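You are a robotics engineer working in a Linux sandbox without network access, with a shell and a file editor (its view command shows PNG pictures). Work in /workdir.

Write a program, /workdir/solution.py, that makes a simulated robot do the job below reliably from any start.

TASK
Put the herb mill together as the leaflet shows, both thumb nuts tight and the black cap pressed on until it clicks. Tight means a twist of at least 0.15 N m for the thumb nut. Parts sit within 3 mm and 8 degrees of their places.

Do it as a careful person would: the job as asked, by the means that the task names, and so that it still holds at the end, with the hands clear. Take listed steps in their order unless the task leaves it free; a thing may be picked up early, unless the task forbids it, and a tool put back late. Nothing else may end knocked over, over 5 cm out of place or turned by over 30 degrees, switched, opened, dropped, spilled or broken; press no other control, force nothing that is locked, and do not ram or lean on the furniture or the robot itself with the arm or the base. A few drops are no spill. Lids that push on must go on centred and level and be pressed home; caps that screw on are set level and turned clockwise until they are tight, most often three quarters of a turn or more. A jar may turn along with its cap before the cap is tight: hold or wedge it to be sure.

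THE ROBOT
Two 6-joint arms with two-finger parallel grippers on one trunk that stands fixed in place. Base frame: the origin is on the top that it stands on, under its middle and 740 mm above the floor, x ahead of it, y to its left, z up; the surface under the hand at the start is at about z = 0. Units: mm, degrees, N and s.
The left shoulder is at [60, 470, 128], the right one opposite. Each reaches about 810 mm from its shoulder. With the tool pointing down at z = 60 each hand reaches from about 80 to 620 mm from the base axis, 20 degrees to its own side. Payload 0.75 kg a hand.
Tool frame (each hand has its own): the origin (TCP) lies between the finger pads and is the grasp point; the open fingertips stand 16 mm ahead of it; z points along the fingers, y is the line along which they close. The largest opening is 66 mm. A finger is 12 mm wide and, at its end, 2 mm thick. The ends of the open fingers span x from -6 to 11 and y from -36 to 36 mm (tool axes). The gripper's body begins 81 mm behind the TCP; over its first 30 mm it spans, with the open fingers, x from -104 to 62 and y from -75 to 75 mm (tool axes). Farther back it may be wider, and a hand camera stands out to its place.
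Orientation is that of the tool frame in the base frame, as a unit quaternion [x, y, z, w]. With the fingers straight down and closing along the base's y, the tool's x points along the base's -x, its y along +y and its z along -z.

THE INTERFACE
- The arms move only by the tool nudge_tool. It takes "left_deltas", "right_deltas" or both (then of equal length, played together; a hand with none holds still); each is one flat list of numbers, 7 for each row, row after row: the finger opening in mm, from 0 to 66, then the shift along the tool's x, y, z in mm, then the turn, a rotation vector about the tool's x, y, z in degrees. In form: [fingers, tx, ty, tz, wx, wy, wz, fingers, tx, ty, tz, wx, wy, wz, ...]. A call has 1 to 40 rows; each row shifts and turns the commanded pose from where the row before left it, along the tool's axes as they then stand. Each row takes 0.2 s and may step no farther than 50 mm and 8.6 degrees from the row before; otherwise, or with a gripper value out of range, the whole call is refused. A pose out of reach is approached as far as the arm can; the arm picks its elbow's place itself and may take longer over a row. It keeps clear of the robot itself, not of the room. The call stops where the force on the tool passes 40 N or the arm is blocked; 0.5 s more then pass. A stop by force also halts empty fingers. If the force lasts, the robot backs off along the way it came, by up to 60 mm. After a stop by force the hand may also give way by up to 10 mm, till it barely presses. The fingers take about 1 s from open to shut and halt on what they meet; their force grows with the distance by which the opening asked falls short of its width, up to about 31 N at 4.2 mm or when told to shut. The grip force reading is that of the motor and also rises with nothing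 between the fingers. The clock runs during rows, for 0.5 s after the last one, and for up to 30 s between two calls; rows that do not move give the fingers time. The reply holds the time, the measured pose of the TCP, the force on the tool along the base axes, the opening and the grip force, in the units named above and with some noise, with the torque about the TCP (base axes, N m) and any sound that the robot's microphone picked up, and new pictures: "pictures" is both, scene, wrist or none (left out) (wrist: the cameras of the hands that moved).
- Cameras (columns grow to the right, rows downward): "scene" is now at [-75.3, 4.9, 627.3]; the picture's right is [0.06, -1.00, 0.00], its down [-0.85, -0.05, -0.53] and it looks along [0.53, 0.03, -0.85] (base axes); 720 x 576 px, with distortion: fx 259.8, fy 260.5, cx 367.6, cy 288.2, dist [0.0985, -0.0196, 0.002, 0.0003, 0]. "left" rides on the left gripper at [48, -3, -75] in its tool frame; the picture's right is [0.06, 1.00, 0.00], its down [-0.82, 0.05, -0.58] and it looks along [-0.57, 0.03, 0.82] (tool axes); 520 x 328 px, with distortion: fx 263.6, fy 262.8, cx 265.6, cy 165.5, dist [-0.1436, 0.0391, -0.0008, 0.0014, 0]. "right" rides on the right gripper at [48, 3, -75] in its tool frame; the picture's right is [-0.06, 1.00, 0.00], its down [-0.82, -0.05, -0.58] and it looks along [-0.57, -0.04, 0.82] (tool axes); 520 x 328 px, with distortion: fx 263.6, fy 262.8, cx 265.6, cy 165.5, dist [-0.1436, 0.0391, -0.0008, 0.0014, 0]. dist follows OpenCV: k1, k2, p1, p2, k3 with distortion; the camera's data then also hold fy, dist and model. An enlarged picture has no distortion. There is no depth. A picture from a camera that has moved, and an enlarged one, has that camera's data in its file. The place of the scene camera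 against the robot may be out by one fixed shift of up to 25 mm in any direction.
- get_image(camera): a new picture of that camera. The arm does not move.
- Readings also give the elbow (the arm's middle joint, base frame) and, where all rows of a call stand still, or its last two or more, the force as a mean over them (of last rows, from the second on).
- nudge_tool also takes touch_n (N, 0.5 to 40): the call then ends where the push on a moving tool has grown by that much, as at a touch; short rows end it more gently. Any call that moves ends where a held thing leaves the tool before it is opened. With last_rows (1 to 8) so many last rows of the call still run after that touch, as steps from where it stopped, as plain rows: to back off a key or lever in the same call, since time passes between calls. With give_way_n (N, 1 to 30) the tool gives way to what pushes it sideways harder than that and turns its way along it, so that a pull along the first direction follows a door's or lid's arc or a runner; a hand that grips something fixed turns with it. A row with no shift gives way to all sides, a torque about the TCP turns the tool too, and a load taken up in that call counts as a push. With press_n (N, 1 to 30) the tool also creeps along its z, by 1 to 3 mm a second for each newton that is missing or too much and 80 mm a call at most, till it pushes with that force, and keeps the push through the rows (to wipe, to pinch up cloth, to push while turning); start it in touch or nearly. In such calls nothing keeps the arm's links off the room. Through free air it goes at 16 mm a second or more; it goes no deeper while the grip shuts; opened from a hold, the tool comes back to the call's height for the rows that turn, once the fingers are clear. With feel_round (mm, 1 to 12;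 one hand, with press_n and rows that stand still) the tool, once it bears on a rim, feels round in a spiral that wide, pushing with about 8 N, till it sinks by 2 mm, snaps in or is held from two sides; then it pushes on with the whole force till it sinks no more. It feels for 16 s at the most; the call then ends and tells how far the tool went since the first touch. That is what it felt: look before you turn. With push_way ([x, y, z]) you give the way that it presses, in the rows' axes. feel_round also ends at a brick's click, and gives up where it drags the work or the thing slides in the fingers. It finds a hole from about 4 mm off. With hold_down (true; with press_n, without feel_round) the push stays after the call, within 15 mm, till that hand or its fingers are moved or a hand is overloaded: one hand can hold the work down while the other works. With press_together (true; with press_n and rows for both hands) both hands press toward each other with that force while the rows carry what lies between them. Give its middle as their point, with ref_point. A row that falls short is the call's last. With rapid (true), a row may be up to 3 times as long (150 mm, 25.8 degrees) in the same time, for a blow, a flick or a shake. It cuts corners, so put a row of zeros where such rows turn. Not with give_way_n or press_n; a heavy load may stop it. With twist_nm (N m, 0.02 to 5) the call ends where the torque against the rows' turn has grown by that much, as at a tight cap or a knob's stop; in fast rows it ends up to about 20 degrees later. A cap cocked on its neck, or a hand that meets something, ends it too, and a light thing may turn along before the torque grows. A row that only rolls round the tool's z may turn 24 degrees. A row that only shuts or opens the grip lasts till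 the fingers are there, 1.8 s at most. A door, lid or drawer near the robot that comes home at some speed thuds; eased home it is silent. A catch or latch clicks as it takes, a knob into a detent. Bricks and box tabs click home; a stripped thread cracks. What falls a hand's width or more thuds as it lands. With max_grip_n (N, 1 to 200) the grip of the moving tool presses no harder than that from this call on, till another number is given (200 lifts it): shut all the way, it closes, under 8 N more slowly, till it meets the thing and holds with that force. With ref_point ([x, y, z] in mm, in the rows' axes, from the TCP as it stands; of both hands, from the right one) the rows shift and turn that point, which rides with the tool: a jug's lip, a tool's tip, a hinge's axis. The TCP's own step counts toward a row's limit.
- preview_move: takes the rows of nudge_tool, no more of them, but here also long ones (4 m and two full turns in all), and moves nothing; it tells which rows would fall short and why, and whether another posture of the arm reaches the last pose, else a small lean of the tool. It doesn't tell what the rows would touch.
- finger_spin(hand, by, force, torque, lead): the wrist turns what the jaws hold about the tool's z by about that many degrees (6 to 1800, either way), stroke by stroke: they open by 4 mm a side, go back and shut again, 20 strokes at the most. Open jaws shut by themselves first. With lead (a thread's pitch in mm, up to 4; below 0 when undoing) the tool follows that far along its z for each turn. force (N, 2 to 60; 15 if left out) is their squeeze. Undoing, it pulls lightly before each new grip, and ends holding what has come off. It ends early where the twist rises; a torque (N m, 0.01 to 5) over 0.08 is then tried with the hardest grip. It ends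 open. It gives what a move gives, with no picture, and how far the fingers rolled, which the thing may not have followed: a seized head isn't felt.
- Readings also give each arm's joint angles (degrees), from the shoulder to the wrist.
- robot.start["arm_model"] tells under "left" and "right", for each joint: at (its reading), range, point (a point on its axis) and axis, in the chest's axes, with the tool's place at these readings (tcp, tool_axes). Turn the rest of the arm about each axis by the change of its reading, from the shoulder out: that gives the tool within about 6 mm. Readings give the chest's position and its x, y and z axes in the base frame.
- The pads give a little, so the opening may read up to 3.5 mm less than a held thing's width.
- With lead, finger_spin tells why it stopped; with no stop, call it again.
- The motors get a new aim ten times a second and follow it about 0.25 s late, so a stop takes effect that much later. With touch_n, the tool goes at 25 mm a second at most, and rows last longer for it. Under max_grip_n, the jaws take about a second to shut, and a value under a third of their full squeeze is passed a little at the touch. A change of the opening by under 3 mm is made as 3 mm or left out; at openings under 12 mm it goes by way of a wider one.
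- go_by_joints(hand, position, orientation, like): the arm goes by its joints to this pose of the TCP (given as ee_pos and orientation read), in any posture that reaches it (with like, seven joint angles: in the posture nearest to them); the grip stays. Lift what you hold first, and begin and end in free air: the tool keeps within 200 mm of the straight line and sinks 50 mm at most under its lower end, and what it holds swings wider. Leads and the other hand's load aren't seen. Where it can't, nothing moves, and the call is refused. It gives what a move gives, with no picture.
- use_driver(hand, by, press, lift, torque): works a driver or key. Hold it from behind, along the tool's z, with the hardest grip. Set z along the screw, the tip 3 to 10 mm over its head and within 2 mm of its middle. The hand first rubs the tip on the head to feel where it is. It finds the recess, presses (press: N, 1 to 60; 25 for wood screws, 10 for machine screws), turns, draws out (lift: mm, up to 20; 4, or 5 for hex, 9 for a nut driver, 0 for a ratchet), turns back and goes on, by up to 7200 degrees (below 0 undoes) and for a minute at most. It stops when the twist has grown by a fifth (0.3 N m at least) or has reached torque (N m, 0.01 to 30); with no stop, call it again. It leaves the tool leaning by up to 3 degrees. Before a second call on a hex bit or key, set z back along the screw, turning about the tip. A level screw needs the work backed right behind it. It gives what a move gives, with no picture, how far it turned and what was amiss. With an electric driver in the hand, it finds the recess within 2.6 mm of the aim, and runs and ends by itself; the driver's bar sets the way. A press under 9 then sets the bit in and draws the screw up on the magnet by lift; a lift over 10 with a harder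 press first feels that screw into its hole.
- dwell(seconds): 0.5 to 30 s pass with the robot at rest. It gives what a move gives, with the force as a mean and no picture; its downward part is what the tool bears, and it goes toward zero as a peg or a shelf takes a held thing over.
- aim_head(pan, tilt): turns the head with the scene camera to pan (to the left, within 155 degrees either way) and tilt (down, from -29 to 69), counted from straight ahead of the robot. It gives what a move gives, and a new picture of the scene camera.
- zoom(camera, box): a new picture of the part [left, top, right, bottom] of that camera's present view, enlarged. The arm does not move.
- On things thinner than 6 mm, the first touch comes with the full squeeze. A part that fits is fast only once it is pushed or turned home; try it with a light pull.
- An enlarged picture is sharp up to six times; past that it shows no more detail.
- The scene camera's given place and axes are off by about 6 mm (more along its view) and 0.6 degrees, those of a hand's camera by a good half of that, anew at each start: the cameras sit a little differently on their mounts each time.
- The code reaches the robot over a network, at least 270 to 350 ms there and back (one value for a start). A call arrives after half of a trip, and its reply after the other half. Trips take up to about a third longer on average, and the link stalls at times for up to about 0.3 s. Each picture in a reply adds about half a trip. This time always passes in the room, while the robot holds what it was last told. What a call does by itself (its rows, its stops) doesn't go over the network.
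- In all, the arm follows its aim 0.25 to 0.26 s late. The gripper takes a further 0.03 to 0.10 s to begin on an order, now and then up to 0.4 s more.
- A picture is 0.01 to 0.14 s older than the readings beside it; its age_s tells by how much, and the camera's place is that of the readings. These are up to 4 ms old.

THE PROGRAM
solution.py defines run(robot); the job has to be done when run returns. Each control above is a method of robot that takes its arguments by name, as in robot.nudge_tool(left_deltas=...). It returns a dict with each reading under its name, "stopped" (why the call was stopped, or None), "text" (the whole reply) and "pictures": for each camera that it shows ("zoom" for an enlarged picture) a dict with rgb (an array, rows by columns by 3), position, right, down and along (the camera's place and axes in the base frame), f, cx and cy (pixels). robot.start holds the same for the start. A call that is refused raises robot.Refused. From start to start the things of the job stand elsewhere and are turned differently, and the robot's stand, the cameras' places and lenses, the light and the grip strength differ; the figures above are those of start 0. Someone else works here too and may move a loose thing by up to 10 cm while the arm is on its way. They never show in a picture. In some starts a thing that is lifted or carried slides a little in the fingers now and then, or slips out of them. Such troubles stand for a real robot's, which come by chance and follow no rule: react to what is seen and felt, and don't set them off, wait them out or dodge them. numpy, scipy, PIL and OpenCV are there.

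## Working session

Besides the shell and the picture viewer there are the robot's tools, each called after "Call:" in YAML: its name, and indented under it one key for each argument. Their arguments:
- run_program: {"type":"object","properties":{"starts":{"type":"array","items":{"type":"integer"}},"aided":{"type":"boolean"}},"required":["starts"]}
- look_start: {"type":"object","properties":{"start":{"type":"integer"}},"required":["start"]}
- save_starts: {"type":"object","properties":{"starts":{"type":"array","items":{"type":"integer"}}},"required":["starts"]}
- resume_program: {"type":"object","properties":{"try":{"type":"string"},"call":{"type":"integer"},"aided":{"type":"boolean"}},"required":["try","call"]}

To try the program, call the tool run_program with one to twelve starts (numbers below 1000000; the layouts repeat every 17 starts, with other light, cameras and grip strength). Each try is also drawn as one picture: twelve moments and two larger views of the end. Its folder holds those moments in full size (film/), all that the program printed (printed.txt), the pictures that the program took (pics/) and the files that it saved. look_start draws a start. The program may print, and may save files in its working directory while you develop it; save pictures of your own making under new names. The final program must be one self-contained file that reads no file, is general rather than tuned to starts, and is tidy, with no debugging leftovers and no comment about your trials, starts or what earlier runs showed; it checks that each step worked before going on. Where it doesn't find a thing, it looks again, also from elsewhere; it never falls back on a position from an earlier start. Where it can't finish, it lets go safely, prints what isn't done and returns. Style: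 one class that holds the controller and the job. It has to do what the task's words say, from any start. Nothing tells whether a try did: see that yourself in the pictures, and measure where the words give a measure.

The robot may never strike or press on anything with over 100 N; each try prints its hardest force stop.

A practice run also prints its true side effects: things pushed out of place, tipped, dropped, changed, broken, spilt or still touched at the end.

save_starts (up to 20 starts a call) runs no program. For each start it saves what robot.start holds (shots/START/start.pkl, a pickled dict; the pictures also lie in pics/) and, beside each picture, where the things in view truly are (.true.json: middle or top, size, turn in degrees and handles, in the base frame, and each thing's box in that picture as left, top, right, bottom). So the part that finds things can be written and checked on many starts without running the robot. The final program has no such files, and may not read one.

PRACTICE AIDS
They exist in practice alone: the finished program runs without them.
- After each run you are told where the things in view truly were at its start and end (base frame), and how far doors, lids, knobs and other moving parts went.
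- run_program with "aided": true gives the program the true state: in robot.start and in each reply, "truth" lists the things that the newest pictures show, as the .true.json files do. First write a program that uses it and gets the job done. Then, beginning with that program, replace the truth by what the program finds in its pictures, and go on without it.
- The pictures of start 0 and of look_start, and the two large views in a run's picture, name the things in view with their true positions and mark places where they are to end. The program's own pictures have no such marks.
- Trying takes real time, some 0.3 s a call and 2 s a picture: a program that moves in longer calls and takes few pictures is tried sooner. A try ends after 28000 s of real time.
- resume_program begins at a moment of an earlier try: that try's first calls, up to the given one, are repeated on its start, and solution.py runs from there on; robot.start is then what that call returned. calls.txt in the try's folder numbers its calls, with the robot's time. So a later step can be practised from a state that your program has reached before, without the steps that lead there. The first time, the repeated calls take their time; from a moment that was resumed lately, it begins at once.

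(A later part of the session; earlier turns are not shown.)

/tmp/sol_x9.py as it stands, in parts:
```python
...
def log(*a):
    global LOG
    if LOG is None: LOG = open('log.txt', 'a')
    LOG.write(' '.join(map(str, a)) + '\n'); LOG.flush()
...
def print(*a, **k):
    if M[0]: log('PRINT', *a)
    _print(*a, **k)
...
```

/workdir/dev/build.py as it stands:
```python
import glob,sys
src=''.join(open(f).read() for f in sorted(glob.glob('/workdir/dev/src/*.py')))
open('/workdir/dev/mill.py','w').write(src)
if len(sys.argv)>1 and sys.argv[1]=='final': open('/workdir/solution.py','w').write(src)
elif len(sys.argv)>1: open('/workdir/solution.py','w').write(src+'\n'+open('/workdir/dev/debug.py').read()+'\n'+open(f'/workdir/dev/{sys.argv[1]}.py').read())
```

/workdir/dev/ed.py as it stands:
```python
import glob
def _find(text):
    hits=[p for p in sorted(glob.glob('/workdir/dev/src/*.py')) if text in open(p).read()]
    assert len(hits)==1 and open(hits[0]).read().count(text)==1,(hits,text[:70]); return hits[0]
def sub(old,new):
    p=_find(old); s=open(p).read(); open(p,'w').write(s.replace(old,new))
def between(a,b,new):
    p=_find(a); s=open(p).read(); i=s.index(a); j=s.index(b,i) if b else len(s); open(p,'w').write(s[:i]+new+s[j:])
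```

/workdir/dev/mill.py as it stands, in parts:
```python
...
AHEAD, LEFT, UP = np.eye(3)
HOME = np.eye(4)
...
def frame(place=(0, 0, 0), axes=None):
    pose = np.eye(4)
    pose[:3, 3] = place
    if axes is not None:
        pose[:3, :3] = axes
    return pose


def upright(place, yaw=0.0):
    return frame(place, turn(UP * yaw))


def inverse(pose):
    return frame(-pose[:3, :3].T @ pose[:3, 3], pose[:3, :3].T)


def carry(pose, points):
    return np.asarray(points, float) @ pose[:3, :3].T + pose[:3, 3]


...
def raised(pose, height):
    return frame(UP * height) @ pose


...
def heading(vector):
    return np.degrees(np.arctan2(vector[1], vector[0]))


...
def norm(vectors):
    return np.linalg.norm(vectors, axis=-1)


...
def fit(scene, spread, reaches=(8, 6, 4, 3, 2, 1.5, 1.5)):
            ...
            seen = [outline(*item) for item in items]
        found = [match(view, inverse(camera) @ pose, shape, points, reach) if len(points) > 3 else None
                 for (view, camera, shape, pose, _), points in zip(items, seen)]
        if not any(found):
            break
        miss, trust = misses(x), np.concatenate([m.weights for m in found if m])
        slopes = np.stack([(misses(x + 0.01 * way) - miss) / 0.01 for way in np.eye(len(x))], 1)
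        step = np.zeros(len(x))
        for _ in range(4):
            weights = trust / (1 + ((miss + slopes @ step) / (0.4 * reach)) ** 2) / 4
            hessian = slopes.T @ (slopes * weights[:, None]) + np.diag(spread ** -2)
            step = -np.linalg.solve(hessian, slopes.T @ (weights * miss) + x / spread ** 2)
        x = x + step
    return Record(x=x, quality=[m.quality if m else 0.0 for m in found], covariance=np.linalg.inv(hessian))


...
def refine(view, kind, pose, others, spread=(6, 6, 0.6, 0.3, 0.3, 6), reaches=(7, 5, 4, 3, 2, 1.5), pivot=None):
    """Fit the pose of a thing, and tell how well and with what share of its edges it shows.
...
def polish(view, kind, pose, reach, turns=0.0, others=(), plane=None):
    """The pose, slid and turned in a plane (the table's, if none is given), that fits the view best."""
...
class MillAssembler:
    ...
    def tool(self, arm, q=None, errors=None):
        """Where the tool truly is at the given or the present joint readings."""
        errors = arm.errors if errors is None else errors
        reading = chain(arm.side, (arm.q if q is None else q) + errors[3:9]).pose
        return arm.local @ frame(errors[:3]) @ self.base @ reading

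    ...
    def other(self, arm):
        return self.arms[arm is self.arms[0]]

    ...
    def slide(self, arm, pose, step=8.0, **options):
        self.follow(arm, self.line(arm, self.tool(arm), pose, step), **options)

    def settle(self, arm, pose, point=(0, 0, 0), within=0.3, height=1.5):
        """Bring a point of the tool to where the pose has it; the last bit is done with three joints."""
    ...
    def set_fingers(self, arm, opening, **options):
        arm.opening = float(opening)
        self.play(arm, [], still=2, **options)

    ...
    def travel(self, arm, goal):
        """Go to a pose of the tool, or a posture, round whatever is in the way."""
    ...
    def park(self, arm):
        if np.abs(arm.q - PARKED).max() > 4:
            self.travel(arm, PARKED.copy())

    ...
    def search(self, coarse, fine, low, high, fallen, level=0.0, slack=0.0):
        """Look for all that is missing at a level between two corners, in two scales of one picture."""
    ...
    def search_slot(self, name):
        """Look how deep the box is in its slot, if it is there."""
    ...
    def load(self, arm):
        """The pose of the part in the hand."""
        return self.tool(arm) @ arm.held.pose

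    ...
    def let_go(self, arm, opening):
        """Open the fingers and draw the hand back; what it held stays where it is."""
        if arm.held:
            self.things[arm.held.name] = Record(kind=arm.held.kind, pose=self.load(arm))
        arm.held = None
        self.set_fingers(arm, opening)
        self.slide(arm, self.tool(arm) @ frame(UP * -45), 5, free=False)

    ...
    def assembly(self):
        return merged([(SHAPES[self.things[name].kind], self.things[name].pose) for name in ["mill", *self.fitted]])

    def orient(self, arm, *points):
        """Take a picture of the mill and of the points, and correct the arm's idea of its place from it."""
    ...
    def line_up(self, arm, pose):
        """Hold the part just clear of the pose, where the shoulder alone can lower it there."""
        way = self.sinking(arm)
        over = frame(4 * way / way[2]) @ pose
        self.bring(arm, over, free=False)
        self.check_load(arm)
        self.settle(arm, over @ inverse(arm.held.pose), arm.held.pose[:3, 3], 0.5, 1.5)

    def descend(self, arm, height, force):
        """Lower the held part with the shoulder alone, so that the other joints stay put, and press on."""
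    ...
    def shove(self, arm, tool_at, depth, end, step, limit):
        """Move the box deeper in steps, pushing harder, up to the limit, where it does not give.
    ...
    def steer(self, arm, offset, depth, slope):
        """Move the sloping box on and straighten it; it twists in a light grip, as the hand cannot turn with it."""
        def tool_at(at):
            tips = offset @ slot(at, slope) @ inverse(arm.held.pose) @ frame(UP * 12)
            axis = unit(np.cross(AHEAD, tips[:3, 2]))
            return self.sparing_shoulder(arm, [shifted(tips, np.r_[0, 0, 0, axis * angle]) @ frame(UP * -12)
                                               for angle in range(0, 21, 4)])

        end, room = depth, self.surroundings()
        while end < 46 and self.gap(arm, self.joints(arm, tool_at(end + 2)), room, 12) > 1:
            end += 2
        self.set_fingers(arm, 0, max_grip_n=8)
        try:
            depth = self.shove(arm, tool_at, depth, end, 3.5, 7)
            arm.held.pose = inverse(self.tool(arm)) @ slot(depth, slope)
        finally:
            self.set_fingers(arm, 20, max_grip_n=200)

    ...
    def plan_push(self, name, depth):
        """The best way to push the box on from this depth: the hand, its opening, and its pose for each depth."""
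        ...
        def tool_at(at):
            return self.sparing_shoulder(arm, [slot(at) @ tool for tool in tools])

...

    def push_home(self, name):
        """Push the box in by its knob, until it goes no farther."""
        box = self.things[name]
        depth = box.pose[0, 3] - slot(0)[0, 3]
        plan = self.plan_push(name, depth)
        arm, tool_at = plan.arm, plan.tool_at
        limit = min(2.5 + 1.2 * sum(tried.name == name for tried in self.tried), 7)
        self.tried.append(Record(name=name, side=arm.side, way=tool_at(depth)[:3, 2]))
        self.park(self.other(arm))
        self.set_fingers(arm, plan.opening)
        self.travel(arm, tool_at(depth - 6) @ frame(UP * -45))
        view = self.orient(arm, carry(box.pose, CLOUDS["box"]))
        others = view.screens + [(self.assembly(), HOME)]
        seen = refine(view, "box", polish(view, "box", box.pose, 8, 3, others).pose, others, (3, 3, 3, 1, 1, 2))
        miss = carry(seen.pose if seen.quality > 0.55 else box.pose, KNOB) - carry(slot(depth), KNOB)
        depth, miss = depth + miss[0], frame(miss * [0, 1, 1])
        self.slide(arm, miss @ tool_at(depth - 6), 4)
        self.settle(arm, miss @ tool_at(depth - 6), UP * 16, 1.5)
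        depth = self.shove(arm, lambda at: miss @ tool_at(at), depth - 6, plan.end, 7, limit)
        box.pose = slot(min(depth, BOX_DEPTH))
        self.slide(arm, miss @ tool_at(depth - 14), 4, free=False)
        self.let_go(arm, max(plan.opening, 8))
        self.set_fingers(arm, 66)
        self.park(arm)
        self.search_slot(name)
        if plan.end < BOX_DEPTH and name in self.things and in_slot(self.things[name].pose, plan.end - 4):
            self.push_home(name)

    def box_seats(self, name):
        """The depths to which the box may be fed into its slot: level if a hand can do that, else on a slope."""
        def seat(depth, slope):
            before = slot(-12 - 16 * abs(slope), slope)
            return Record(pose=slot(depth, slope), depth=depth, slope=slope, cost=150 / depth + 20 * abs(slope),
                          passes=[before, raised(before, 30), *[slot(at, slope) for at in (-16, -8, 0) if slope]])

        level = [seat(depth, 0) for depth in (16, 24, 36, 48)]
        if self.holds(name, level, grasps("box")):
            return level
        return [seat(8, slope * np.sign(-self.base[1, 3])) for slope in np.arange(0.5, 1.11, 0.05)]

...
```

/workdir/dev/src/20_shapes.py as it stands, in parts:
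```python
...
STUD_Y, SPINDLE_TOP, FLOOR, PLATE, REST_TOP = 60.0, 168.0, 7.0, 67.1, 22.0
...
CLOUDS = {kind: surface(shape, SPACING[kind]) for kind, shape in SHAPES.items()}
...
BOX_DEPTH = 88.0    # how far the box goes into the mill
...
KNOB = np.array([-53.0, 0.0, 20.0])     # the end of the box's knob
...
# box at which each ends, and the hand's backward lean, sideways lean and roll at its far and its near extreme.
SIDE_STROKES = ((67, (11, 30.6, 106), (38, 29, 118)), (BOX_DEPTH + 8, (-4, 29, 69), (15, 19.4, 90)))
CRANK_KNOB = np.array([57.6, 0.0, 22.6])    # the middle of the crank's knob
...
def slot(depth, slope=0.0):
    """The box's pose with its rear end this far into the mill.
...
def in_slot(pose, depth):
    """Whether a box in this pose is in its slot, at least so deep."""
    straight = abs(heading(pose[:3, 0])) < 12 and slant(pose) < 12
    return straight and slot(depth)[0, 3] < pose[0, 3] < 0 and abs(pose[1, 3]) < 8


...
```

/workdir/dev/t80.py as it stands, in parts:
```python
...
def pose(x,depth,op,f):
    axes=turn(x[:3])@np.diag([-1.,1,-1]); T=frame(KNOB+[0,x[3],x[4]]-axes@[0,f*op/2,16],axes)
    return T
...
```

```bash
cd /workdir; cat > /tmp/s.py <<'E'
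import glob,re
for f in sorted(glob.glob('runs/0[56][0-9]_start*/log.txt')):
    if int(f[5:8])<55: continue
    L=open(f).read().split('\n'); plan=None
    for i,l in enumerate(L):
        if l.startswith('PLAN'): plan=l
        if ' descend ' in l and plan and 'nut' in plan.split(' cost')[0]:
            nxt=[x for x in L[i+1:i+9] if 'straddle' in x]
            if not nxt: print(f[5:-8],'retry',l[:90]); continue
            best=max(nxt,key=lambda x:float(re.search(r'q (\S+)/',x).group(1)))
            st=[x for x in L[max(0,i-3):i] if ' settle ' in x]
            q=re.findall(r'array\(\[\s*([-\d.]+)',plan)
            g=lambda s:re.search(r'\[([^\]]*)\]',s).group(1).split()
            print(f[5:-8],plan.split()[3],'q1',q[-1],'settle',*g(st[-1]) if st else '','desc',*g(l),'Fz',re.search(r'F \[([^\]]*)\]',l).group(1).split()[-1],'->',re.search(r'q (\S+)/',best).group(1),*g(best))
E
python3 /tmp/s.py
```

```text
055_start48 right q1 62. settle -0.7 -60.9 94.5 desc -0.4 -60.1 87.6 Fz 2.5 -> 0.91 0.2 -60.4 88.
055_start49 left q1 49. settle 0. 59.5 93.9 desc 0.5 60.4 88.7 Fz 2.9 -> 0.94 0.5 60. 88.4
055_start49 left q1 57. settle -0.8 -58.6 92.2 desc 0.7 -58.7 87. Fz 2.9 -> 0.94 0.5 -60. 85.5
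055_start50 right q1 57. settle 0.2 -60.3 93.9 desc 0.2 -60.3 87.5 Fz 4.7 -> 0.95 0.2 -60.3 88.
055_start50 left q1 52. settle -0.1 60.3 93.8 desc 0.4 59.4 87.9 Fz 6.3 -> 0.96 0.1 59.9 88.3
055_start51 right q1 57. settle 0.5 -59.9 93.6 desc 0.1 -60.2 87.6 Fz 2.7 -> 0.96 0.3 -60.4 88.2
055_start51 left q1 53. settle 0.4 59.5 94.6 desc 0.5 59.6 88.5 Fz 3. -> 0.99 0.4 60. 87.5
055_start52 left q1 50. settle 0. 59.9 94.8 desc 0.4 59.9 88.4 Fz 9.2 -> 0.86 0.4 60.2 89.
055_start52 left q1 58. settle -0.5 -59.2 90.6 desc -0. -60.5 86.9 Fz 3.9 -> 0.94 0.2 -60.1 87.3
055_start53 right q1 56. settle 0.9 -60.4 93.4 desc -0.3 -60.6 87.5 Fz 3.4 -> 0.96 -0.1 -60.4 87.4
055_start54 right q1 57. settle 0. -59.7 94.4 desc 0.1 -59.9 87.5 Fz 7.5 -> 0.91 -0.1 -60.5 88.3
055_start54 left q1 54. settle -0. 60.2 93.8 desc 0.7 59. 88.1 Fz 4.2 -> 0.97 0.1 60. 88.4
055_start55 right q1 56. settle -0.2 -59.8 95.4 desc -0.3 -59.8 88.2 Fz 11.9 -> 0.96 -0. -60.4 87.8
055_start55 left q1 54. settle 0.5 59.7 94.4 desc 0.7 58.9 88.4 Fz 7.2 -> 0.93 0.2 60.3 89.
055_start56 right q1 64. settle 0.2 -59.7 94.9 desc -0. -59. 88.3 Fz 7.4 -> 0.97 0.2 -60.2 88.2
055_start56 left q1 53. settle 0.6 58.9 94.4 desc 0.5 60. 87.7 Fz 6.6 -> 0.90 0.2 60.1 87.4
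055_start57 left q1 54. settle -0.2 59.5 93.9 desc 0.5 60.3 88.7 Fz 4.4 -> 0.96 0.3 60.1 88.4
055_start57 right q1 64. settle -0. -61.6 92.2 desc 0.7 -61.7 87.3 Fz 5.6 -> 0.95 0.2 -60.3 87.7
055_start59 right q1 75. settle 0.1 -59.6 94.2 desc -0.3 -59.6 87.8 Fz 7.3 -> 0.94 0.4 -60.2 88.8
058_start60 right q1 56. settle 0. -59.4 94.7 desc -0.2 -60.6 87.9 Fz 9.2 -> 0.99 0.1 -60.4 87.7
058_start60 left q1 51. settle -0.1 60. 93. desc 0.1 60. 88.8 Fz 8.4 -> 0.91 -0.1 60.2 88.7
058_start62 right q1 62. settle 0.1 -59.6 94. desc -0.8 -59.1 87.7 Fz 6.6 -> 0.88 -0.4 -60.5 87.7
058_start62 left q1 59. settle 0.2 59.9 94.2 desc -0.2 59.6 88.4 Fz 6.5 -> 0.88 -0.2 60. 88.6
058_start63 right q1 56. settle 0.3 -59.7 94. desc 0.2 -60.5 87.7 Fz 3.1 -> 0.90 0.3 -60.5 87.9
058_start63 left q1 54. settle 1.6 57.9 93.1 desc 0.8 59.6 89. Fz 7.7 -> 0.93 0.6 60.3 89.
058_start64 left q1 49. settle 0.1 59.8 94.4 desc 1.4 59.5 85.4 Fz 0.6 -> 0.58 -0.2 60.6 87.5
058_start64 left q1 49. settle -0.2 59.5 93.9 desc 1.5 59.5 86.1 Fz 1.6 -> 0.54 -0.1 59.6 88.6
058_start65 right q1 62. settle 1.1 -58.7 94.4 desc 0.1 -58.1 88.4 Fz 3.5 -> 0.96 0.5 -60.3 88.3
058_start65 left q1 55. settle 1.5 58.5 93.5 desc 0.9 59.3 88.1 Fz 6.1 -> 0.98 0.4 60.2 87.8
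058_start66 left q1 48. settle -1.1 60.1 93.7 desc 0. 60.5 88.6 Fz 3.4 -> 0.93 -0.3 60.2 88.8
058_start66 left q1 57. settle 0.1 -60.3 94.9 desc 0.1 -60.1 86.7 Fz 7.3 -> 0.98 -0.1 -59.9 87.
058_start67 right q1 57. settle 0.3 -59.5 93.4 desc -0.3 -59.1 86.8 Fz 4. -> 0.94 0.1 -60.3 87.4
058_start67 left q1 52. settle 0.5 59.7 94.6 desc 0.7 59.8 88.8 Fz 6.2 -> 0.93 0.1 60.1 88.9
058_start68 right q1 57. settle 0.1 -59.9 95. desc -0.4 -60.6 88. Fz 2.1 -> 0.96 -0.1 -60.1 88.4
058_start68 left q1 53. settle 0.4 58.4 96. desc 0.2 60.3 87.4 Fz 11.1 -> 0.94 -0.2 60. 88.4
058_start69 left q1 50. settle 0.3 60.3 93.5 desc 0.4 59.7 88.7 Fz 6.5 -> 0.95 0. 60. 88.6
058_start69 left q1 58. settle 0.5 -60. 93.5 desc 0.8 -60.4 86.4 Fz 4.3 -> 0.95 0.1 -59.8 86.2
058_start70 right q1 56. settle 0.8 -58.8 91.8 desc 0.8 -57.7 89.2 Fz 5.1 -> 0.96 -0.3 -60.2 88.7
058_start70 right q1 56. settle 0.2 -59.7 93.7 desc -0.7 -60.4 88.6 Fz 1.9 -> 0.96 -0.3 -60.2 88.7
058_start70 left q1 53. settle 0.4 59.6 94.8 desc 0.5 59.1 87.2 Fz 4.5 -> 0.97 -0. 60.2 88.
058_start71 right q1 57. settle -0.2 -59.8 93.6 desc -0.3 -60. 87.5 Fz 5.3 -> 0.96 0.1 -60.2 87.8
058_start71 left q1 54. settle 0.2 59.6 94.3 desc 0. 59.9 88.4 Fz 6.1 -> 0.95 -0. 60.1 88.8
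060_start64 left q1 49. settle -0.1 60. 94.7 desc 0.2 60. 87.5 Fz 3.6 -> 0.92 -0.2 60.1 87.9
061_start72 right q1 56. settle 0.1 -59.9 93.2 desc -0.4 -60.2 89.2 Fz 11.2 -> 0.93 -0.1 -60.4 89.
061_start73 right q1 64. settle 0.3 -60.3 93.5 desc -0.7 -58.7 88.5 Fz 9.8 -> 0.97 -0.3 -60.6 88.2
061_start73 left q1 53. settle -0. 59.7 94.5 desc -0.2 61.1 88.5 Fz 6. -> 0.97 -0.1 60.2 88.5
061_start74 left q1 54. settle 0.5 59.8 93.6 desc -0.1 60. 87.6 Fz 5.9 -> 0.92 0. 60.2 87.7
061_start74 right q1 64. settle 0.4 -60. 94.7 desc -0.2 -60.1 88.5 Fz 3.6 -> 0.92 0.1 -60.2 88.8
061_start76 right q1 75. settle 1.1 -59.1 94.4 desc -0.6 -59.4 88. Fz 3.5 -> 0.95 -0.1 -60.2 88.4
061_start76 left q1 70. settle -0. 59.7 94.3 desc 0.2 60.4 88.3 Fz 6.2 -> 0.93 0. 60.3 88.1
061_start77 right q1 56. settle -0.2 -59.9 94.4 desc -0.3 -60.3 87.9 Fz 5. -> 0.97 -0.4 -60.4 87.7
061_start77 left q1 51. settle -0.1 59.5 94.3 desc 0.2 59.2 87.8 Fz 2.6 -> 0.94 -0.2 60. 88.4
061_start78 left q1 48. settle -0.5 60.2 93.5 desc 0.5 60.2 88.3 Fz 5.3 -> 0.89 -0. 60.1 88.3
061_start78 left q1 57. settle -0.2 -60.5 93.1 desc 0.6 -60. 87.8 Fz 6.8 -> 0.95 0.1 -59.7 87.5
061_start79 right q1 62. settle 0.4 -60. 95.4 desc -0.6 -60. 88.1 Fz 5. -> 0.95 -0. -60. 88.6
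061_start79 left q1 59. settle 0.4 59.8 93.8 desc 0. 61.3 87.4 Fz 4.7 -> 0.95 -0. 60.3 87.4
061_start80 right q1 56. settle 1.6 -59. 95.4 desc -0.3 -59.5 87.4 Fz 4.9 -> 0.96 0.3 -60.5 88.1
061_start80 left q1 54. settle -0.4 59.7 93.6 desc 0.6 60.4 88.2 Fz 5.8 -> 0.88 0.9 60.3 88.3
061_start81 left q1 49. settle 0.1 60. 93.3 desc 1.2 59.3 88.5 Fz 5. -> 0.95 0.3 59.9 87.9
061_start81 left q1 57. settle -0.3 -59.7 94.2 desc 0.6 -59.9 87.6 Fz 6.3 -> 0.93 -0.1 -60.1 87.7
061_start82 right q1 62. settle -0.3 -59.8 93.5 desc -0.4 -60.4 88.7 Fz 6.8 -> 0.97 -0.3 -60.2 88.4
061_start82 left q1 55. settle -0. 59.5 93.8 desc -0.3 60.3 87.5 Fz 2.3 -> 0.93 -0.1 60.2 87.7
062_start84 right q1 57. settle 0.8 -59.2 95.2 desc -0.8 -60. 88.7 Fz 6.7 -> 0.95 -0.2 -60. 88.7
062_start84 left q1 52. settle -0.2 60. 93.6 desc -0. 59.8 87.8 Fz 4.7 -> 0.94 -0.3 60.3 88.4
062_start85 right q1 57. settle -0. -60.2 93.1 desc -1.1 -59.1 88.1 Fz 2.3 -> 0.90 -0.2 -60.2 88.5
062_start85 left q1 53. settle 0.3 59.9 93.5 desc -0.3 59.8 88.5 Fz 4.3 -> 0.95 -0.1 60.4 89.4
062_start86 left q1 50. settle 0.2 59.6 94.6 desc 0.1 60.2 88.8 Fz 5.2 -> 0.97 -0.1 60.1 88.7
062_start86 left q1 58. settle 0.8 -60.8 94.7 desc 0.4 -60.3 86.8 Fz 5.6 -> 0.91 -0.2 -60.2 87.3
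062_start87 right q1 56. settle -1. -60.7 94.6 desc 0.2 -60.1 87.7 Fz 4. -> 0.94 0.4 -60.4 88.2
062_start87 left q1 53. settle 0.1 60. 94.7 desc 0.3 60.4 88.2 Fz 5. -> 0.95 0.5 59.9 88.5
062_start88 right q1 57. settle -0. -59.9 93.1 desc -1. -59.3 88.7 Fz 4.8 -> 0.91 -0.1 -60.2 88.3
062_start88 left q1 54. settle 0.9 60. 93.2 desc 0.6 60.3 87.8 Fz 5.8 -> 0.93 0.1 60.2 88.1
062_start89 right q1 56. settle 0.2 -60. 94.4 desc -0.8 -60.2 88.8 Fz 3.9 -> 0.96 -0.2 -60.1 88.9
062_start89 left q1 54. settle 0.1 59.7 94.8 desc -0.2 60.1 87.6 Fz 4.9 -> 0.96 -0.2 60.2 87.7
062_start90 right q1 64. settle 0.8 -59.9 95.7 desc -0.5 -60.5 88. Fz 10.3 -> 0.96 -0. -60.2 88.7
062_start90 left q1 53. settle 0.1 59.5 93.2 desc -0.1 60. 88. Fz 5.9 -> 0.94 -0.4 60.1 88.4
062_start91 left q1 54. settle 0.6 60.1 93.4 desc 0.5 59.7 87.2 Fz 5.4 -> 0.89 -0.2 60.2 88.2
062_start91 right q1 64. settle 0.2 -59.5 93.9 desc -0.5 -61. 88.9 Fz 2.9 -> 0.95 -0.2 -60.1 89.
062_start94 right q1 56. settle 0. -60. 93.6 desc -0.4 -59.5 87.5 Fz 3.5 -> 0.91 0. -60.4 87.8
062_start94 left q1 51. settle 0.2 59.9 94.1 desc -0. 60.2 88.7 Fz 6.2 -> 0.90 0.2 60.1 88.9
062_start95 left q1 48. settle -0.2 59.6 94.2 desc 0. 60.5 88. Fz 5.3 -> 0.96 0. 60.2 88.
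062_start95 left q1 57. settle 0.1 -60.4 93.6 desc 0.5 -59.9 87.4 Fz 5.1 -> 0.93 0.1 -60. 87.2
062_start96 right q1 62. settle 0.2 -60. 95.1 desc 0.1 -60.4 88. Fz 5.8 -> 0.96 0.3 -60.3 88.4
062_start96 left q1 59. settle -0.2 60. 94. desc 0.9 60. 88.3 Fz 5.1 -> 0.94 0.2 60. 88.
062_start97 right q1 56. settle 0.1 -59.7 93.5 desc -0.3 -60. 88.5 Fz 4.6 -> 0.92 -0. -60.2 88.7
062_start97 left q1 54. settle -0.3 59.6 93.1 desc 0.7 59.6 87.6 Fz 6.2 -> 0.95 -0. 60. 87.8
064_start100 left q1 48. settle -0.1 59.9 94.4 desc 0.6 60.2 89.1 Fz 6.7 -> 0.90 0.5 60.1 89.1
064_start100 left q1 57. settle 0.5 -60.5 94.8 desc -0. -59.2 87.8 Fz 7.8 -> 0.97 0.2 -60.2 87.3
064_start101 right q1 57. settle 0.5 -59.7 93.6 desc -0.4 -59.8 88.6 Fz 8.5 -> 0.97 -0.1 -60.1 88.9
064_start101 left q1 52. settle 0.1 59.1 94.8 desc -0.8 58.2 88.3 Fz 5.1 -> 0.44 -0. 59.9 78.8
064_start101 left q1 52. settle 0.6 59.6 94.4 desc 0.5 60.1 88.2 Fz 4.7 -> 0.88 -0.1 60.1 87.9
064_start102 right q1 57. settle 0.3 -60. 92.9 desc -0.5 -59.9 86.9 Fz 9.6 -> 0.95 -0. -60.2 88.2
064_start102 left q1 53. settle 0.6 59.6 93.4 desc 0.2 60. 87.8 Fz 4. -> 0.95 0.1 60.3 88.8
064_start103 left q1 50. settle 0.9 59.4 94. desc 0.5 60.4 88. Fz 6.7 -> 0.96 0.1 60.1 88.3
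064_start103 left q1 58. settle 0.3 -59.7 94.1 desc 0. -60. 87.3 Fz 5.6 -> 0.96 -0.2 -59.9 87.1
064_start104 right q1 56. settle 0.1 -59.5 94.2 desc -0.5 -59.8 88.4 Fz 6.6 -> 0.95 -0.1 -60.2 88.8
064_start104 left q1 53. settle -0.2 59.7 93.7 desc 0.1 60.2 88. Fz 3.7 -> 0.93 0.1 60.2 88.1
064_start105 right q1 57. settle -0. -59.6 93.3 desc -0.1 -60.8 88.2 Fz 2.7 -> 0.94 0.1 -60.1 87.8
064_start105 left q1 54. settle 0.3 60.1 94.5 desc 0.2 60.1 88.1 Fz 6. -> 0.95 0.2 60. 88.2
064_start110 right q1 75. settle -0.5 -59.5 94.8 desc -0.3 -60.3 87.6 Fz 5.2 -> 0.95 0.2 -60.2 87.5
064_start127 right q1 75. settle 0.2 -59.1 94.9 desc -0.5 -59.7 88.3 Fz 7.7 -> 0.88 0.2 -60.3 88.7
064_start127 left q1 70. settle 0. 59.4 92.9 desc 0.4 60.2 88.2 Fz 4.4 -> 0.95 0.4 60.2 88.7
064_start144 right q1 75. settle -1.4 -60.2 92.6 desc -0.4 -61.3 89.7 Fz 7.7 -> 0.39 0.1 -60.1 75.9
064_start93 right q1 75. settle -0.1 -59.4 94. desc 0.4 -59.4 87.3 Fz 4.2 -> 0.94 0.1 -60.2 87.4
064_start93 left q1 70. settle 0.4 59.5 93.4 desc 0.6 59.2 89. Fz 7.5 -> 0.95 0.3 60.1 89.1
064_start98 left q1 49. settle 0.3 60. 94.1 desc 0.8 58. 87.8 Fz 5.5 -> 0.59 0.1 59.9 77.6
064_start98 left q1 49. settle 0.2 59.6 94.5 desc 0.1 59.7 87.9 Fz 3.7 -> 0.94 0. 60. 88.
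064_start98 left q1 57. settle 0. -60.5 94.9 desc -0. -60.6 87.7 Fz 5. -> 0.92 -0.2 -59.9 87.3
064_start99 right q1 62. settle 0.4 -59. 95.4 desc -1.8 -59.6 87.4 Fz 0.7 -> 0.83 0. -60.3 88.8
064_start99 left q1 55. settle -0. 60. 94.5 desc 0.2 60.3 88. Fz 3.6 -> 0.90 0.1 60.1 88.1
```

```bash
cd /workdir/dev; python3 - <<'E'
from ed import *
sub('''        for _ in range(4):
            self.line_up(arm, raised(top, 2))
            self.descend(arm, top[2, 3] - 0.5, 3)
            if norm((self.load(arm) - top)[:2, 3]) < 2:
''','''        for allowed in (1.2, 1.2, 1.2, 1.6, 2, 2):
            self.line_up(arm, raised(top, 2))
            self.descend(arm, top[2, 3] - 0.5, 3)
            if norm((self.load(arm) - top)[:2, 3]) < allowed:
''')
sub('(BOX_DEPTH + 8, (-4, 29, 69)','(BOX_DEPTH + 5, (-4, 29, 69)')
sub('''            depth = self.shove(arm, tool_at, depth, end, 3.5, 7)
            arm.held.pose = inverse(self.tool(arm)) @ slot(depth, slope)
''','''            pose = slot(self.shove(arm, tool_at, depth, end, 3.5, 7), slope)
            arm.held.pose = inverse(self.tool(arm)) @ upright([*pose[:2, 3], FLOOR], heading(pose[:3, 0]))
''')
sub('''        """Move the sloping box on and straighten it; it twists in a light grip, as the hand cannot turn with it."""
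''','''        """Move the sloping box on and straighten it, then let it drop level.

        It twists in a light grip, as the hand cannot turn with it.
        """
''')
between('    def push_home','    def box_seats','''    def push_home(self, name):
        """Push the box in by its knob, until it goes no farther."""
        def course(at):     # the slot straightens the box, so its knob comes to the middle
            return frame(miss * [0, 1, 1] * np.interp(at, (start, BOX_DEPTH + 8), (1, 0))) @ plan.tool_at(at)

        box = self.things[name]
        depth = box.pose[0, 3] - slot(0)[0, 3]
        plan = self.plan_push(name, depth)
        arm, limit = plan.arm, min(2.5 + 1.2 * sum(tried.name == name for tried in self.tried), 7)
        self.tried.append(Record(name=name, side=arm.side, way=plan.tool_at(depth)[:3, 2]))
        self.park(self.other(arm))
        self.set_fingers(arm, plan.opening)
        self.travel(arm, plan.tool_at(depth - 6) @ frame(UP * -45))
        view = self.orient(arm, carry(box.pose, CLOUDS["box"]))
        others = view.screens + [(self.assembly(), HOME)]
        seen = refine(view, "box", polish(view, "box", box.pose, 8, 3, others).pose, others, (3, 3, 3, 1, 1, 2))
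        miss = carry(seen.pose if seen.quality > 0.55 else box.pose, KNOB) - carry(slot(depth), KNOB)
        start = depth + miss[0] - 6
        self.slide(arm, course(start), 4)
        self.settle(arm, course(start), UP * 16, 1.5)
        depth = self.shove(arm, course, start, plan.end, 7, limit)
        box.pose = slot(min(depth, BOX_DEPTH))
        self.slide(arm, course(depth - 14), 4, free=False)
        self.let_go(arm, max(plan.opening, 8))
        self.set_fingers(arm, 66)
        self.park(arm)
        self.search_slot(name)
        if plan.end < BOX_DEPTH and name in self.things and in_slot(self.things[name].pose, plan.end - 4):
            self.push_home(name)

''')
E
python3 build.py x16; grep -n "checkpoint cap" ../runs/064_start127/log.txt
```

```text
538:=== checkpoint cap call 638 clock 1440.1 cpu 97
```

Call:
resume_program:
  try: "064_start93"
  call: 559
  aided: true

```text
start 93: the program ran to its end; ended at 1658 s after 154 calls; force stops 0; side effects: none; picture: runs/071_start93/film.png
truly, at the start (base frame, mm): mill box middle [151.0, -98.0, 19.0], turned 86.0 degrees; burr spindle middle [98.0, -176.0, 58.0], turned -109.0 degrees; burr ring middle [339.0, -245.0, 10.0], turned 162.0 degrees; mill hopper middle [270.0, 404.0, 24.0], turned 25.0 degrees; hopper lid middle [90.0, 247.0, 8.0], turned 2.0 degrees; setting collar middle [55.0, 129.0, 5.0], turned -100.0 degrees; crank handle middle [257.0, -186.0, 17.0], turned 56.0 degrees; thumb nut middle [267.0, -281.0, 7.0], turned -22.0 degrees; thumb nut middle [2.0, -137.0, 7.0], turned 74.0 degrees; spindle cap middle [257.0, -385.0, 8.0], turned -115.0 degrees; leaflet middle [428.0, 77.0, 133.0], turned -93.0 degrees; spindle rest middle [270.0, -80.0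, 11.0], turned -90.0 degrees
truly, at the end (base frame, mm): mill box middle [185.0, 80.0, 27.0], turned -89.0 degrees; mill hopper middle [200.0, 81.0, 100.0], turned 90.0 degrees; hopper lid middle [200.0, 81.0, 132.0], turned 61.0 degrees; setting collar middle [200.0, 81.0, 144.0], turned -85.0 degrees; crank handle middle [199.0, 50.0, 165.0], turned -91.0 degrees; thumb nut middle [200.0, 140.0, 89.0], turned -162.0 degrees; thumb nut middle [200.0, 20.0, 89.0], turned 89.0 degrees; spindle cap middle [200.0, 81.0, 169.0], turned 171.0 degrees
Attempt 1 to fit box failed: the box is not home.
Attempt 2 to fit box failed: the box is not home.
FITTED
```

```bash
cd /workdir; d=$(ls -d runs/071_*); sed -n '/descend/,$p' $d/log.txt | cut -c1-180 | awk '!/search_slot/ || ++n%6==1'
```

```text
 #36 descend t1419 [-117.3   16.    21.7] t18.6 y-16.6 F [-1.6  2.   3.8] Mz -0.03 w 7.0 lag [-0.2 -0.1 -0.5 -0.2  0.   0.5]
 #45 push 1.2 tip [-118.6   11.1   50.3] F [-4.0, 6.1, 4.5] q [ 75.  -1. 139.  74.  24.  89.]
 #46 push 1.2 tip [-116.9   10.8   49.7] F [-1.9, -0.3, -0.4] q [ 75.  -1. 139.  74.  24.  90.]
 #53 push 1.2 tip [-108.3    6.5   44. ] F [-3.7, 1.4, -0.6] q [ 76.  -0. 139.  78.  19.  86.]
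 #54 push 1.2 tip [-105.4    5.1   45.1] F [-3.5, 0.5, -0.4] q [ 76.  -0. 139.  79.  19.  84.]
 #58 let_go t1449 tool [-92.6  44.9  88.8] F [ 0.7 -2.7 -2.1] Mz 0.05 w 19.9 lag [-0.4 -0.9  0.1  0.8  0.2 -0.4]
 #61 orient q 0.78 [ 0.03 -1.06  0.92 -0.15  0.05 -0.14]
 #61 push_home box q 0.93/0.21 [-75.    3.1   7. ] t0.5 y-5.4 | true [-75.   3.   8.] t0 y-5
 #62 settle t1462 tool [-160.4   45.7   41.4] F [ 1.1 -0.3  1.7] Mz -0.03 w 65.5 lag [ 0.3 -0.2  0.2  0.6 -0.2 -0.7]
 #74 let_go t1481 tool [-106.2   62.3   68.8] F [ 0.9 -3.6 -2.1] Mz -0.05 w 65.5 lag [-0.  -0.8 -0.2 -0.1  0.2  0.4]
 #77 orient q 0.80 [ 1.   -2.55  0.2   0.22  0.09  0.03]
 #77 search_slot box q 0.90/0.45 [-36.9  -1.    7. ] t0.3 y0.1 | true [-37.  -1.   8.] t0 y0
 #80 orient q 0.63 [-2.27 -1.09  1.13  0.09 -0.16  0.07]
 #80 push_home box q 0.84/0.34 [-37.4  -1.5   8.2] t0.6 y0.1 | true [-37.  -1.   8.] t0 y0
 #82 settle t1510 tool [-103.1   36.8   34.2] F [-0.4  3.7 -0.1] Mz 0.03 w 65.5 lag [ 0.4 -0.1 -1.  -0.2 -0.1  0. ]
 #88 push 1.2 tip [-67.3  29.5  17.1] F [-8.8, 12.2, 10.8] q [ 77.   2. 135.  18.  16.  38.]
 #89 push 2.4 tip [-67.3  30.   16.8] F [-11.2, 8.7, 14.1] q [ 77.   2. 135.  18.  16.  38.]
 #90 push 3.6 tip [-67.3  30.   17. ] F [-12.1, 12.5, 20.5] q [ 77.   2. 135.  19.  16.  37.]
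 #91 push 4.8 tip [-66.5  30.   17. ] F [-15.2, 12.6, 14.7] q [ 77.   2. 135.  18.  16.  38.]
 #95 let_go t1530 tool [-81.6  50.2  72.6] F [ 0.   0.1 -2.8] Mz -0.02 w 65.5 lag [-0.2 -1.3 -0.8 -0.3  0.   0.5]
 #98 orient q 0.80 [ 0.88 -2.55  0.28  0.21  0.09  0.04]
 #98 search_slot box q 0.83/0.30 [-18.8  -0.4   7. ] t0.8 y0.8 | true [-19.   0.   8.] t0 y1
PRINT Attempt 1 to fit box failed: the box is not home.
=== checkpoint trouble98 call 98 clock 1538.0 cpu 29
 #99 orient q 0.80 [ 0.85 -2.59  0.29  0.22  0.09  0.04]
 #99 search_slot box q 0.84/0.30 [-18.8  -0.5   7. ] t0.8 y0.8 | true [-19.   0.   8.] t0 y1
STOCK {'spindle rest': '[  69.  -159.7    0. ] t0.1 y89.9', 'box': '[-18.8  -0.5   7. ] t0.8 y0.8'} missing []
=== checkpoint stock105 call 105 clock 1538.0 cpu 35
 #108 orient q 0.74 [-2.19 -0.72  0.76  0.17 -0.16 -0.01]
 #108 push_home box q 0.87/0.26 [-18.9  -0.6   7.3] t0.8 y0.7 | true [-19.   0.   8.] t0 y1
 #110 settle t1568 tool [-77.4  35.6  31.9] F [-0.3 -2.2  0.6] Mz -0.01 w 65.5 lag [ 0.1 -1.  -0.1 -0.  -0.4  0.4]
 #113 push 1.2 tip [-64.1  30.8  17. ] F [-9.9, 12.3, 13.9] q [ 77.   1. 136.  18.  14.  36.]
 #114 push 2.4 tip [-63.5  30.6  17. ] F [-11.1, 15.1, 15.4] q [ 77.   1. 136.  18.  15.  37.]
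 #115 push 3.6 tip [-63.5  30.8  17. ] F [-13.6, 16.4, 14.6] q [ 77.   1. 136.  18.  15.  37.]
 #116 push 4.8 tip [-62.9  31.2  16.8] F [-14.7, 12.7, 15.3] q [ 77.   1. 136.  18.  15.  37.]
 #117 push 6.0 tip [-62.7  31.4  16.6] F [-18.3, 15.7, 16.5] q [ 77.   1. 136.  18.  15.  37.]
 #121 let_go t1585 tool [-77.5  53.9  72.8] F [ 0.3  0.1 -3.1] Mz 0.01 w 65.5 lag [-0.  -1.5 -0.6 -0.5 -0.3  0.7]
 #124 orient q 0.80 [ 0.82 -2.54  0.28  0.21  0.08  0.04]
 #124 search_slot box q 0.82/0.30 [-15.6  -0.2   7. ] t0.7 y0.6 | true [-16.   0.   8.] t0 y1
PRINT Attempt 2 to fit box failed: the box is not home.
=== checkpoint trouble124 call 124 clock 1593.1 cpu 43
 #125 orient q 0.80 [ 0.88 -2.49  0.32  0.21  0.09  0.04]
 #125 search_slot box q 0.80/0.30 [-15.6  -0.3   7. ] t0.7 y0.6 | true [-16.   0.   8.] t0 y1
STOCK {'spindle rest': '[  69.1 -159.7    0. ] t0.2 y90.0', 'box': '[-15.5   0.6   6.8] t0.9 y1.3'} missing []
=== checkpoint stock131 call 131 clock 1593.1 cpu 48
 #134 orient q 0.73 [-1.71 -0.34  1.1   0.15  0.04 -0.05]
 #134 push_home box q 0.84/0.27 [-16.4   0.    7.8] t0.8 y0.5 | true [-16.   0.   8.] t0 y1
 #135 settle t1621 tool [-75.   35.9  32.8] F [0.1 2.6 1.2] Mz 0.04 w 65.5 lag [ 0.3 -0.2 -0.7  0.2 -0.2 -0.6]
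 #138 push 1.2 tip [-68.1  29.6  16.4] F [-4.9, 6.7, 5.5] q [ 77.   2. 134.  19.  18.  40.]
 #139 push 1.2 tip [-68.8  30.2  16.5] F [-9.4, 4.2, 8.2] q [ 77.   2. 135.  19.  16.  39.]
 #140 push 2.4 tip [-64.2  29.7  16.4] F [-4.2, 4.9, 1.0] q [ 77.   2. 134.  18.  17.  40.]
 #141 push 2.4 tip [-64.7  30.9  16.9] F [-12.3, 5.3, 10.9] q [ 77.   1. 135.  17.  15.  39.]
 #142 push 3.6 tip [-64.9  30.7  16.8] F [-13.3, 15.2, 13.6] q [ 77.   2. 135.  17.  16.  39.]
 #143 push 4.8 tip [-64.8  30.8  17. ] F [-15.6, 17.1, 19.3] q [ 77.   2. 135.  19.  16.  37.]
 #144 push 6.0 tip [-61.1  31.   16.8] F [-14.8, 12.0, 13.3] q [ 76.   2. 135.  17.  16.  39.]
 #145 push 6.0 tip [-61.4  31.2  16.7] F [-17.6, 7.7, 17.1] q [ 76.   2. 135.  18.  16.  38.]
 #149 let_go t1643 tool [-76.9  53.   74.9] F [-0.3  0.2 -2.4] Mz -0.01 w 65.5 lag [-0.1 -1.3 -0.7 -0.3 -0.2  0.7]
 #152 orient q 0.80 [ 0.85 -2.45  0.26  0.2   0.09  0.03]
 #152 search_slot box q 0.78/0.27 [-14.6  -0.4   7. ] t1.2 y0.3 | true [-15.   0.   8.] t0 y1
=== checkpoint box call 152 clock 1650.4 cpu 56
PRINT FITTED
 #153 orient q 0.74 [ 0.68 -2.06  0.01  0.17  0.06  0.05]
 #153 crank_offset crank q 0.69/0.82 [  0.   -0.8 149.5] t1.0 y-91.4 | true [ -0.  -1. 147.] t2 y-91
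```

```bash
cd /workdir/dev; ls; wc -l src/*; cat build.py
```

```text
__pycache__
a.txt
a0.txt
arm.py
b.txt
b0.txt
ba.py
ba0.py
ba2.py
build.py
c.txt
core.py
d.txt
debug.py
e.py
ed.py
found.pkl
ft0.pkl
ft1.pkl
h.py
hyps0.pkl
hyps1.pkl
kin.py
lib.py
mill.py
mm.py
models.py
mon.sh
mon.txt
mont.py
mv.pkl
mv2.pkl
mv3.pkl
parts0.pkl
parts0.py
solution_068.py
src
src_043
src_046
src_051
src_052
src_055
src_057
src_061
src_062
src_064
src_067
src_068
t1.py
t10.py
t11.py
t12.py
t13.py
t14.py
t15.py
t16.py
t17.py
t18.py
t19.py
t2.py
t20.py
t21.py
t22.py
t23.py
t24.py
t25.py
t26.py
t3.py
t30.py
t31.py
t32.py
t33.py
t34.py
t35.py
t36.py
t37.py
t38.py
t39.py
t4.py
t40.py
t41.py
t42.py
t43.py
t44.py
t45.py
t46.py
t47.py
t48.py
t49.py
t5.py
t50.py
t51.py
t52.py
t53.py
t54.py
t55.py
t56.py
t57.py
t58.py
t6.py
t60.py
t61.py
t62.py
t63.py
t64.py
t65.py
t66.py
t67.py
t68.py
t69.py
t7.py
t70.py
t71.py
t72.py
t73.py
t74.py
t75.py
t76.py
t77.py
t78.py
t79.py
t8.py
t80.py
t81.py
t82.py
t83.py
t84.py
t85.py
t86.py
t87.py
t88.py
t89.py
t9.py
x1.py
x10.py
x11.py
x12.py
x13.py
x14.py
x15.py
x16.py
x17.py
x2.py
x3.py
x4.py
x5.py
x6.py
x7.py
x8.py
x9.py
   188 src/10_geometry.py
   258 src/20_shapes.py
   284 src/30_vision.py
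    85 src/40_arm.py
   438 src/50_controller.py
   185 src/60_finding.py
   371 src/70_handling.py
    93 src/80_job.py
   207 src/85_rest.py
   119 src/90_run.py
  2228 total
import glob,sys
src=''.join(open(f).read() for f in sorted(glob.glob('/workdir/dev/src/*.py')))
open('/workdir/dev/mill.py','w').write(src)
if len(sys.argv)>1 and sys.argv[1]=='final': open('/workdir/solution.py','w').write(src)
elif len(sys.argv)>1: open('/workdir/solution.py','w').write(src+'\n'+open('/workdir/dev/debug.py').read()+'\n'+open(f'/workdir/dev/{sys.argv[1]}.py').read())
```

```bash
cd /workdir/dev; grep -n "SIDE_STROKES\|def plan_side_push\|def push_home\|def touching_knob\|def sparing_shoulder" -r src
```

```text
src/85_rest.py:33:    def sparing_shoulder(self, arm, tools):
src/85_rest.py:103:    def plan_side_push(self, name, depth):
src/85_rest.py:109:        side, (end, far, near) = SIDES[arm.side], next(stroke for stroke in SIDE_STROKES if stroke[0] > depth + 4)
src/85_rest.py:117:    def push_home(self, name):
src/20_shapes.py:91:SIDE_STROKES = ((67, (11, 30.6, 106), (38, 29, 118)), (BOX_DEPTH + 5, (-4, 29, 69), (15, 19.4, 90)))
src/20_shapes.py:163:def touching_knob(axes, aside=0.0):
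```

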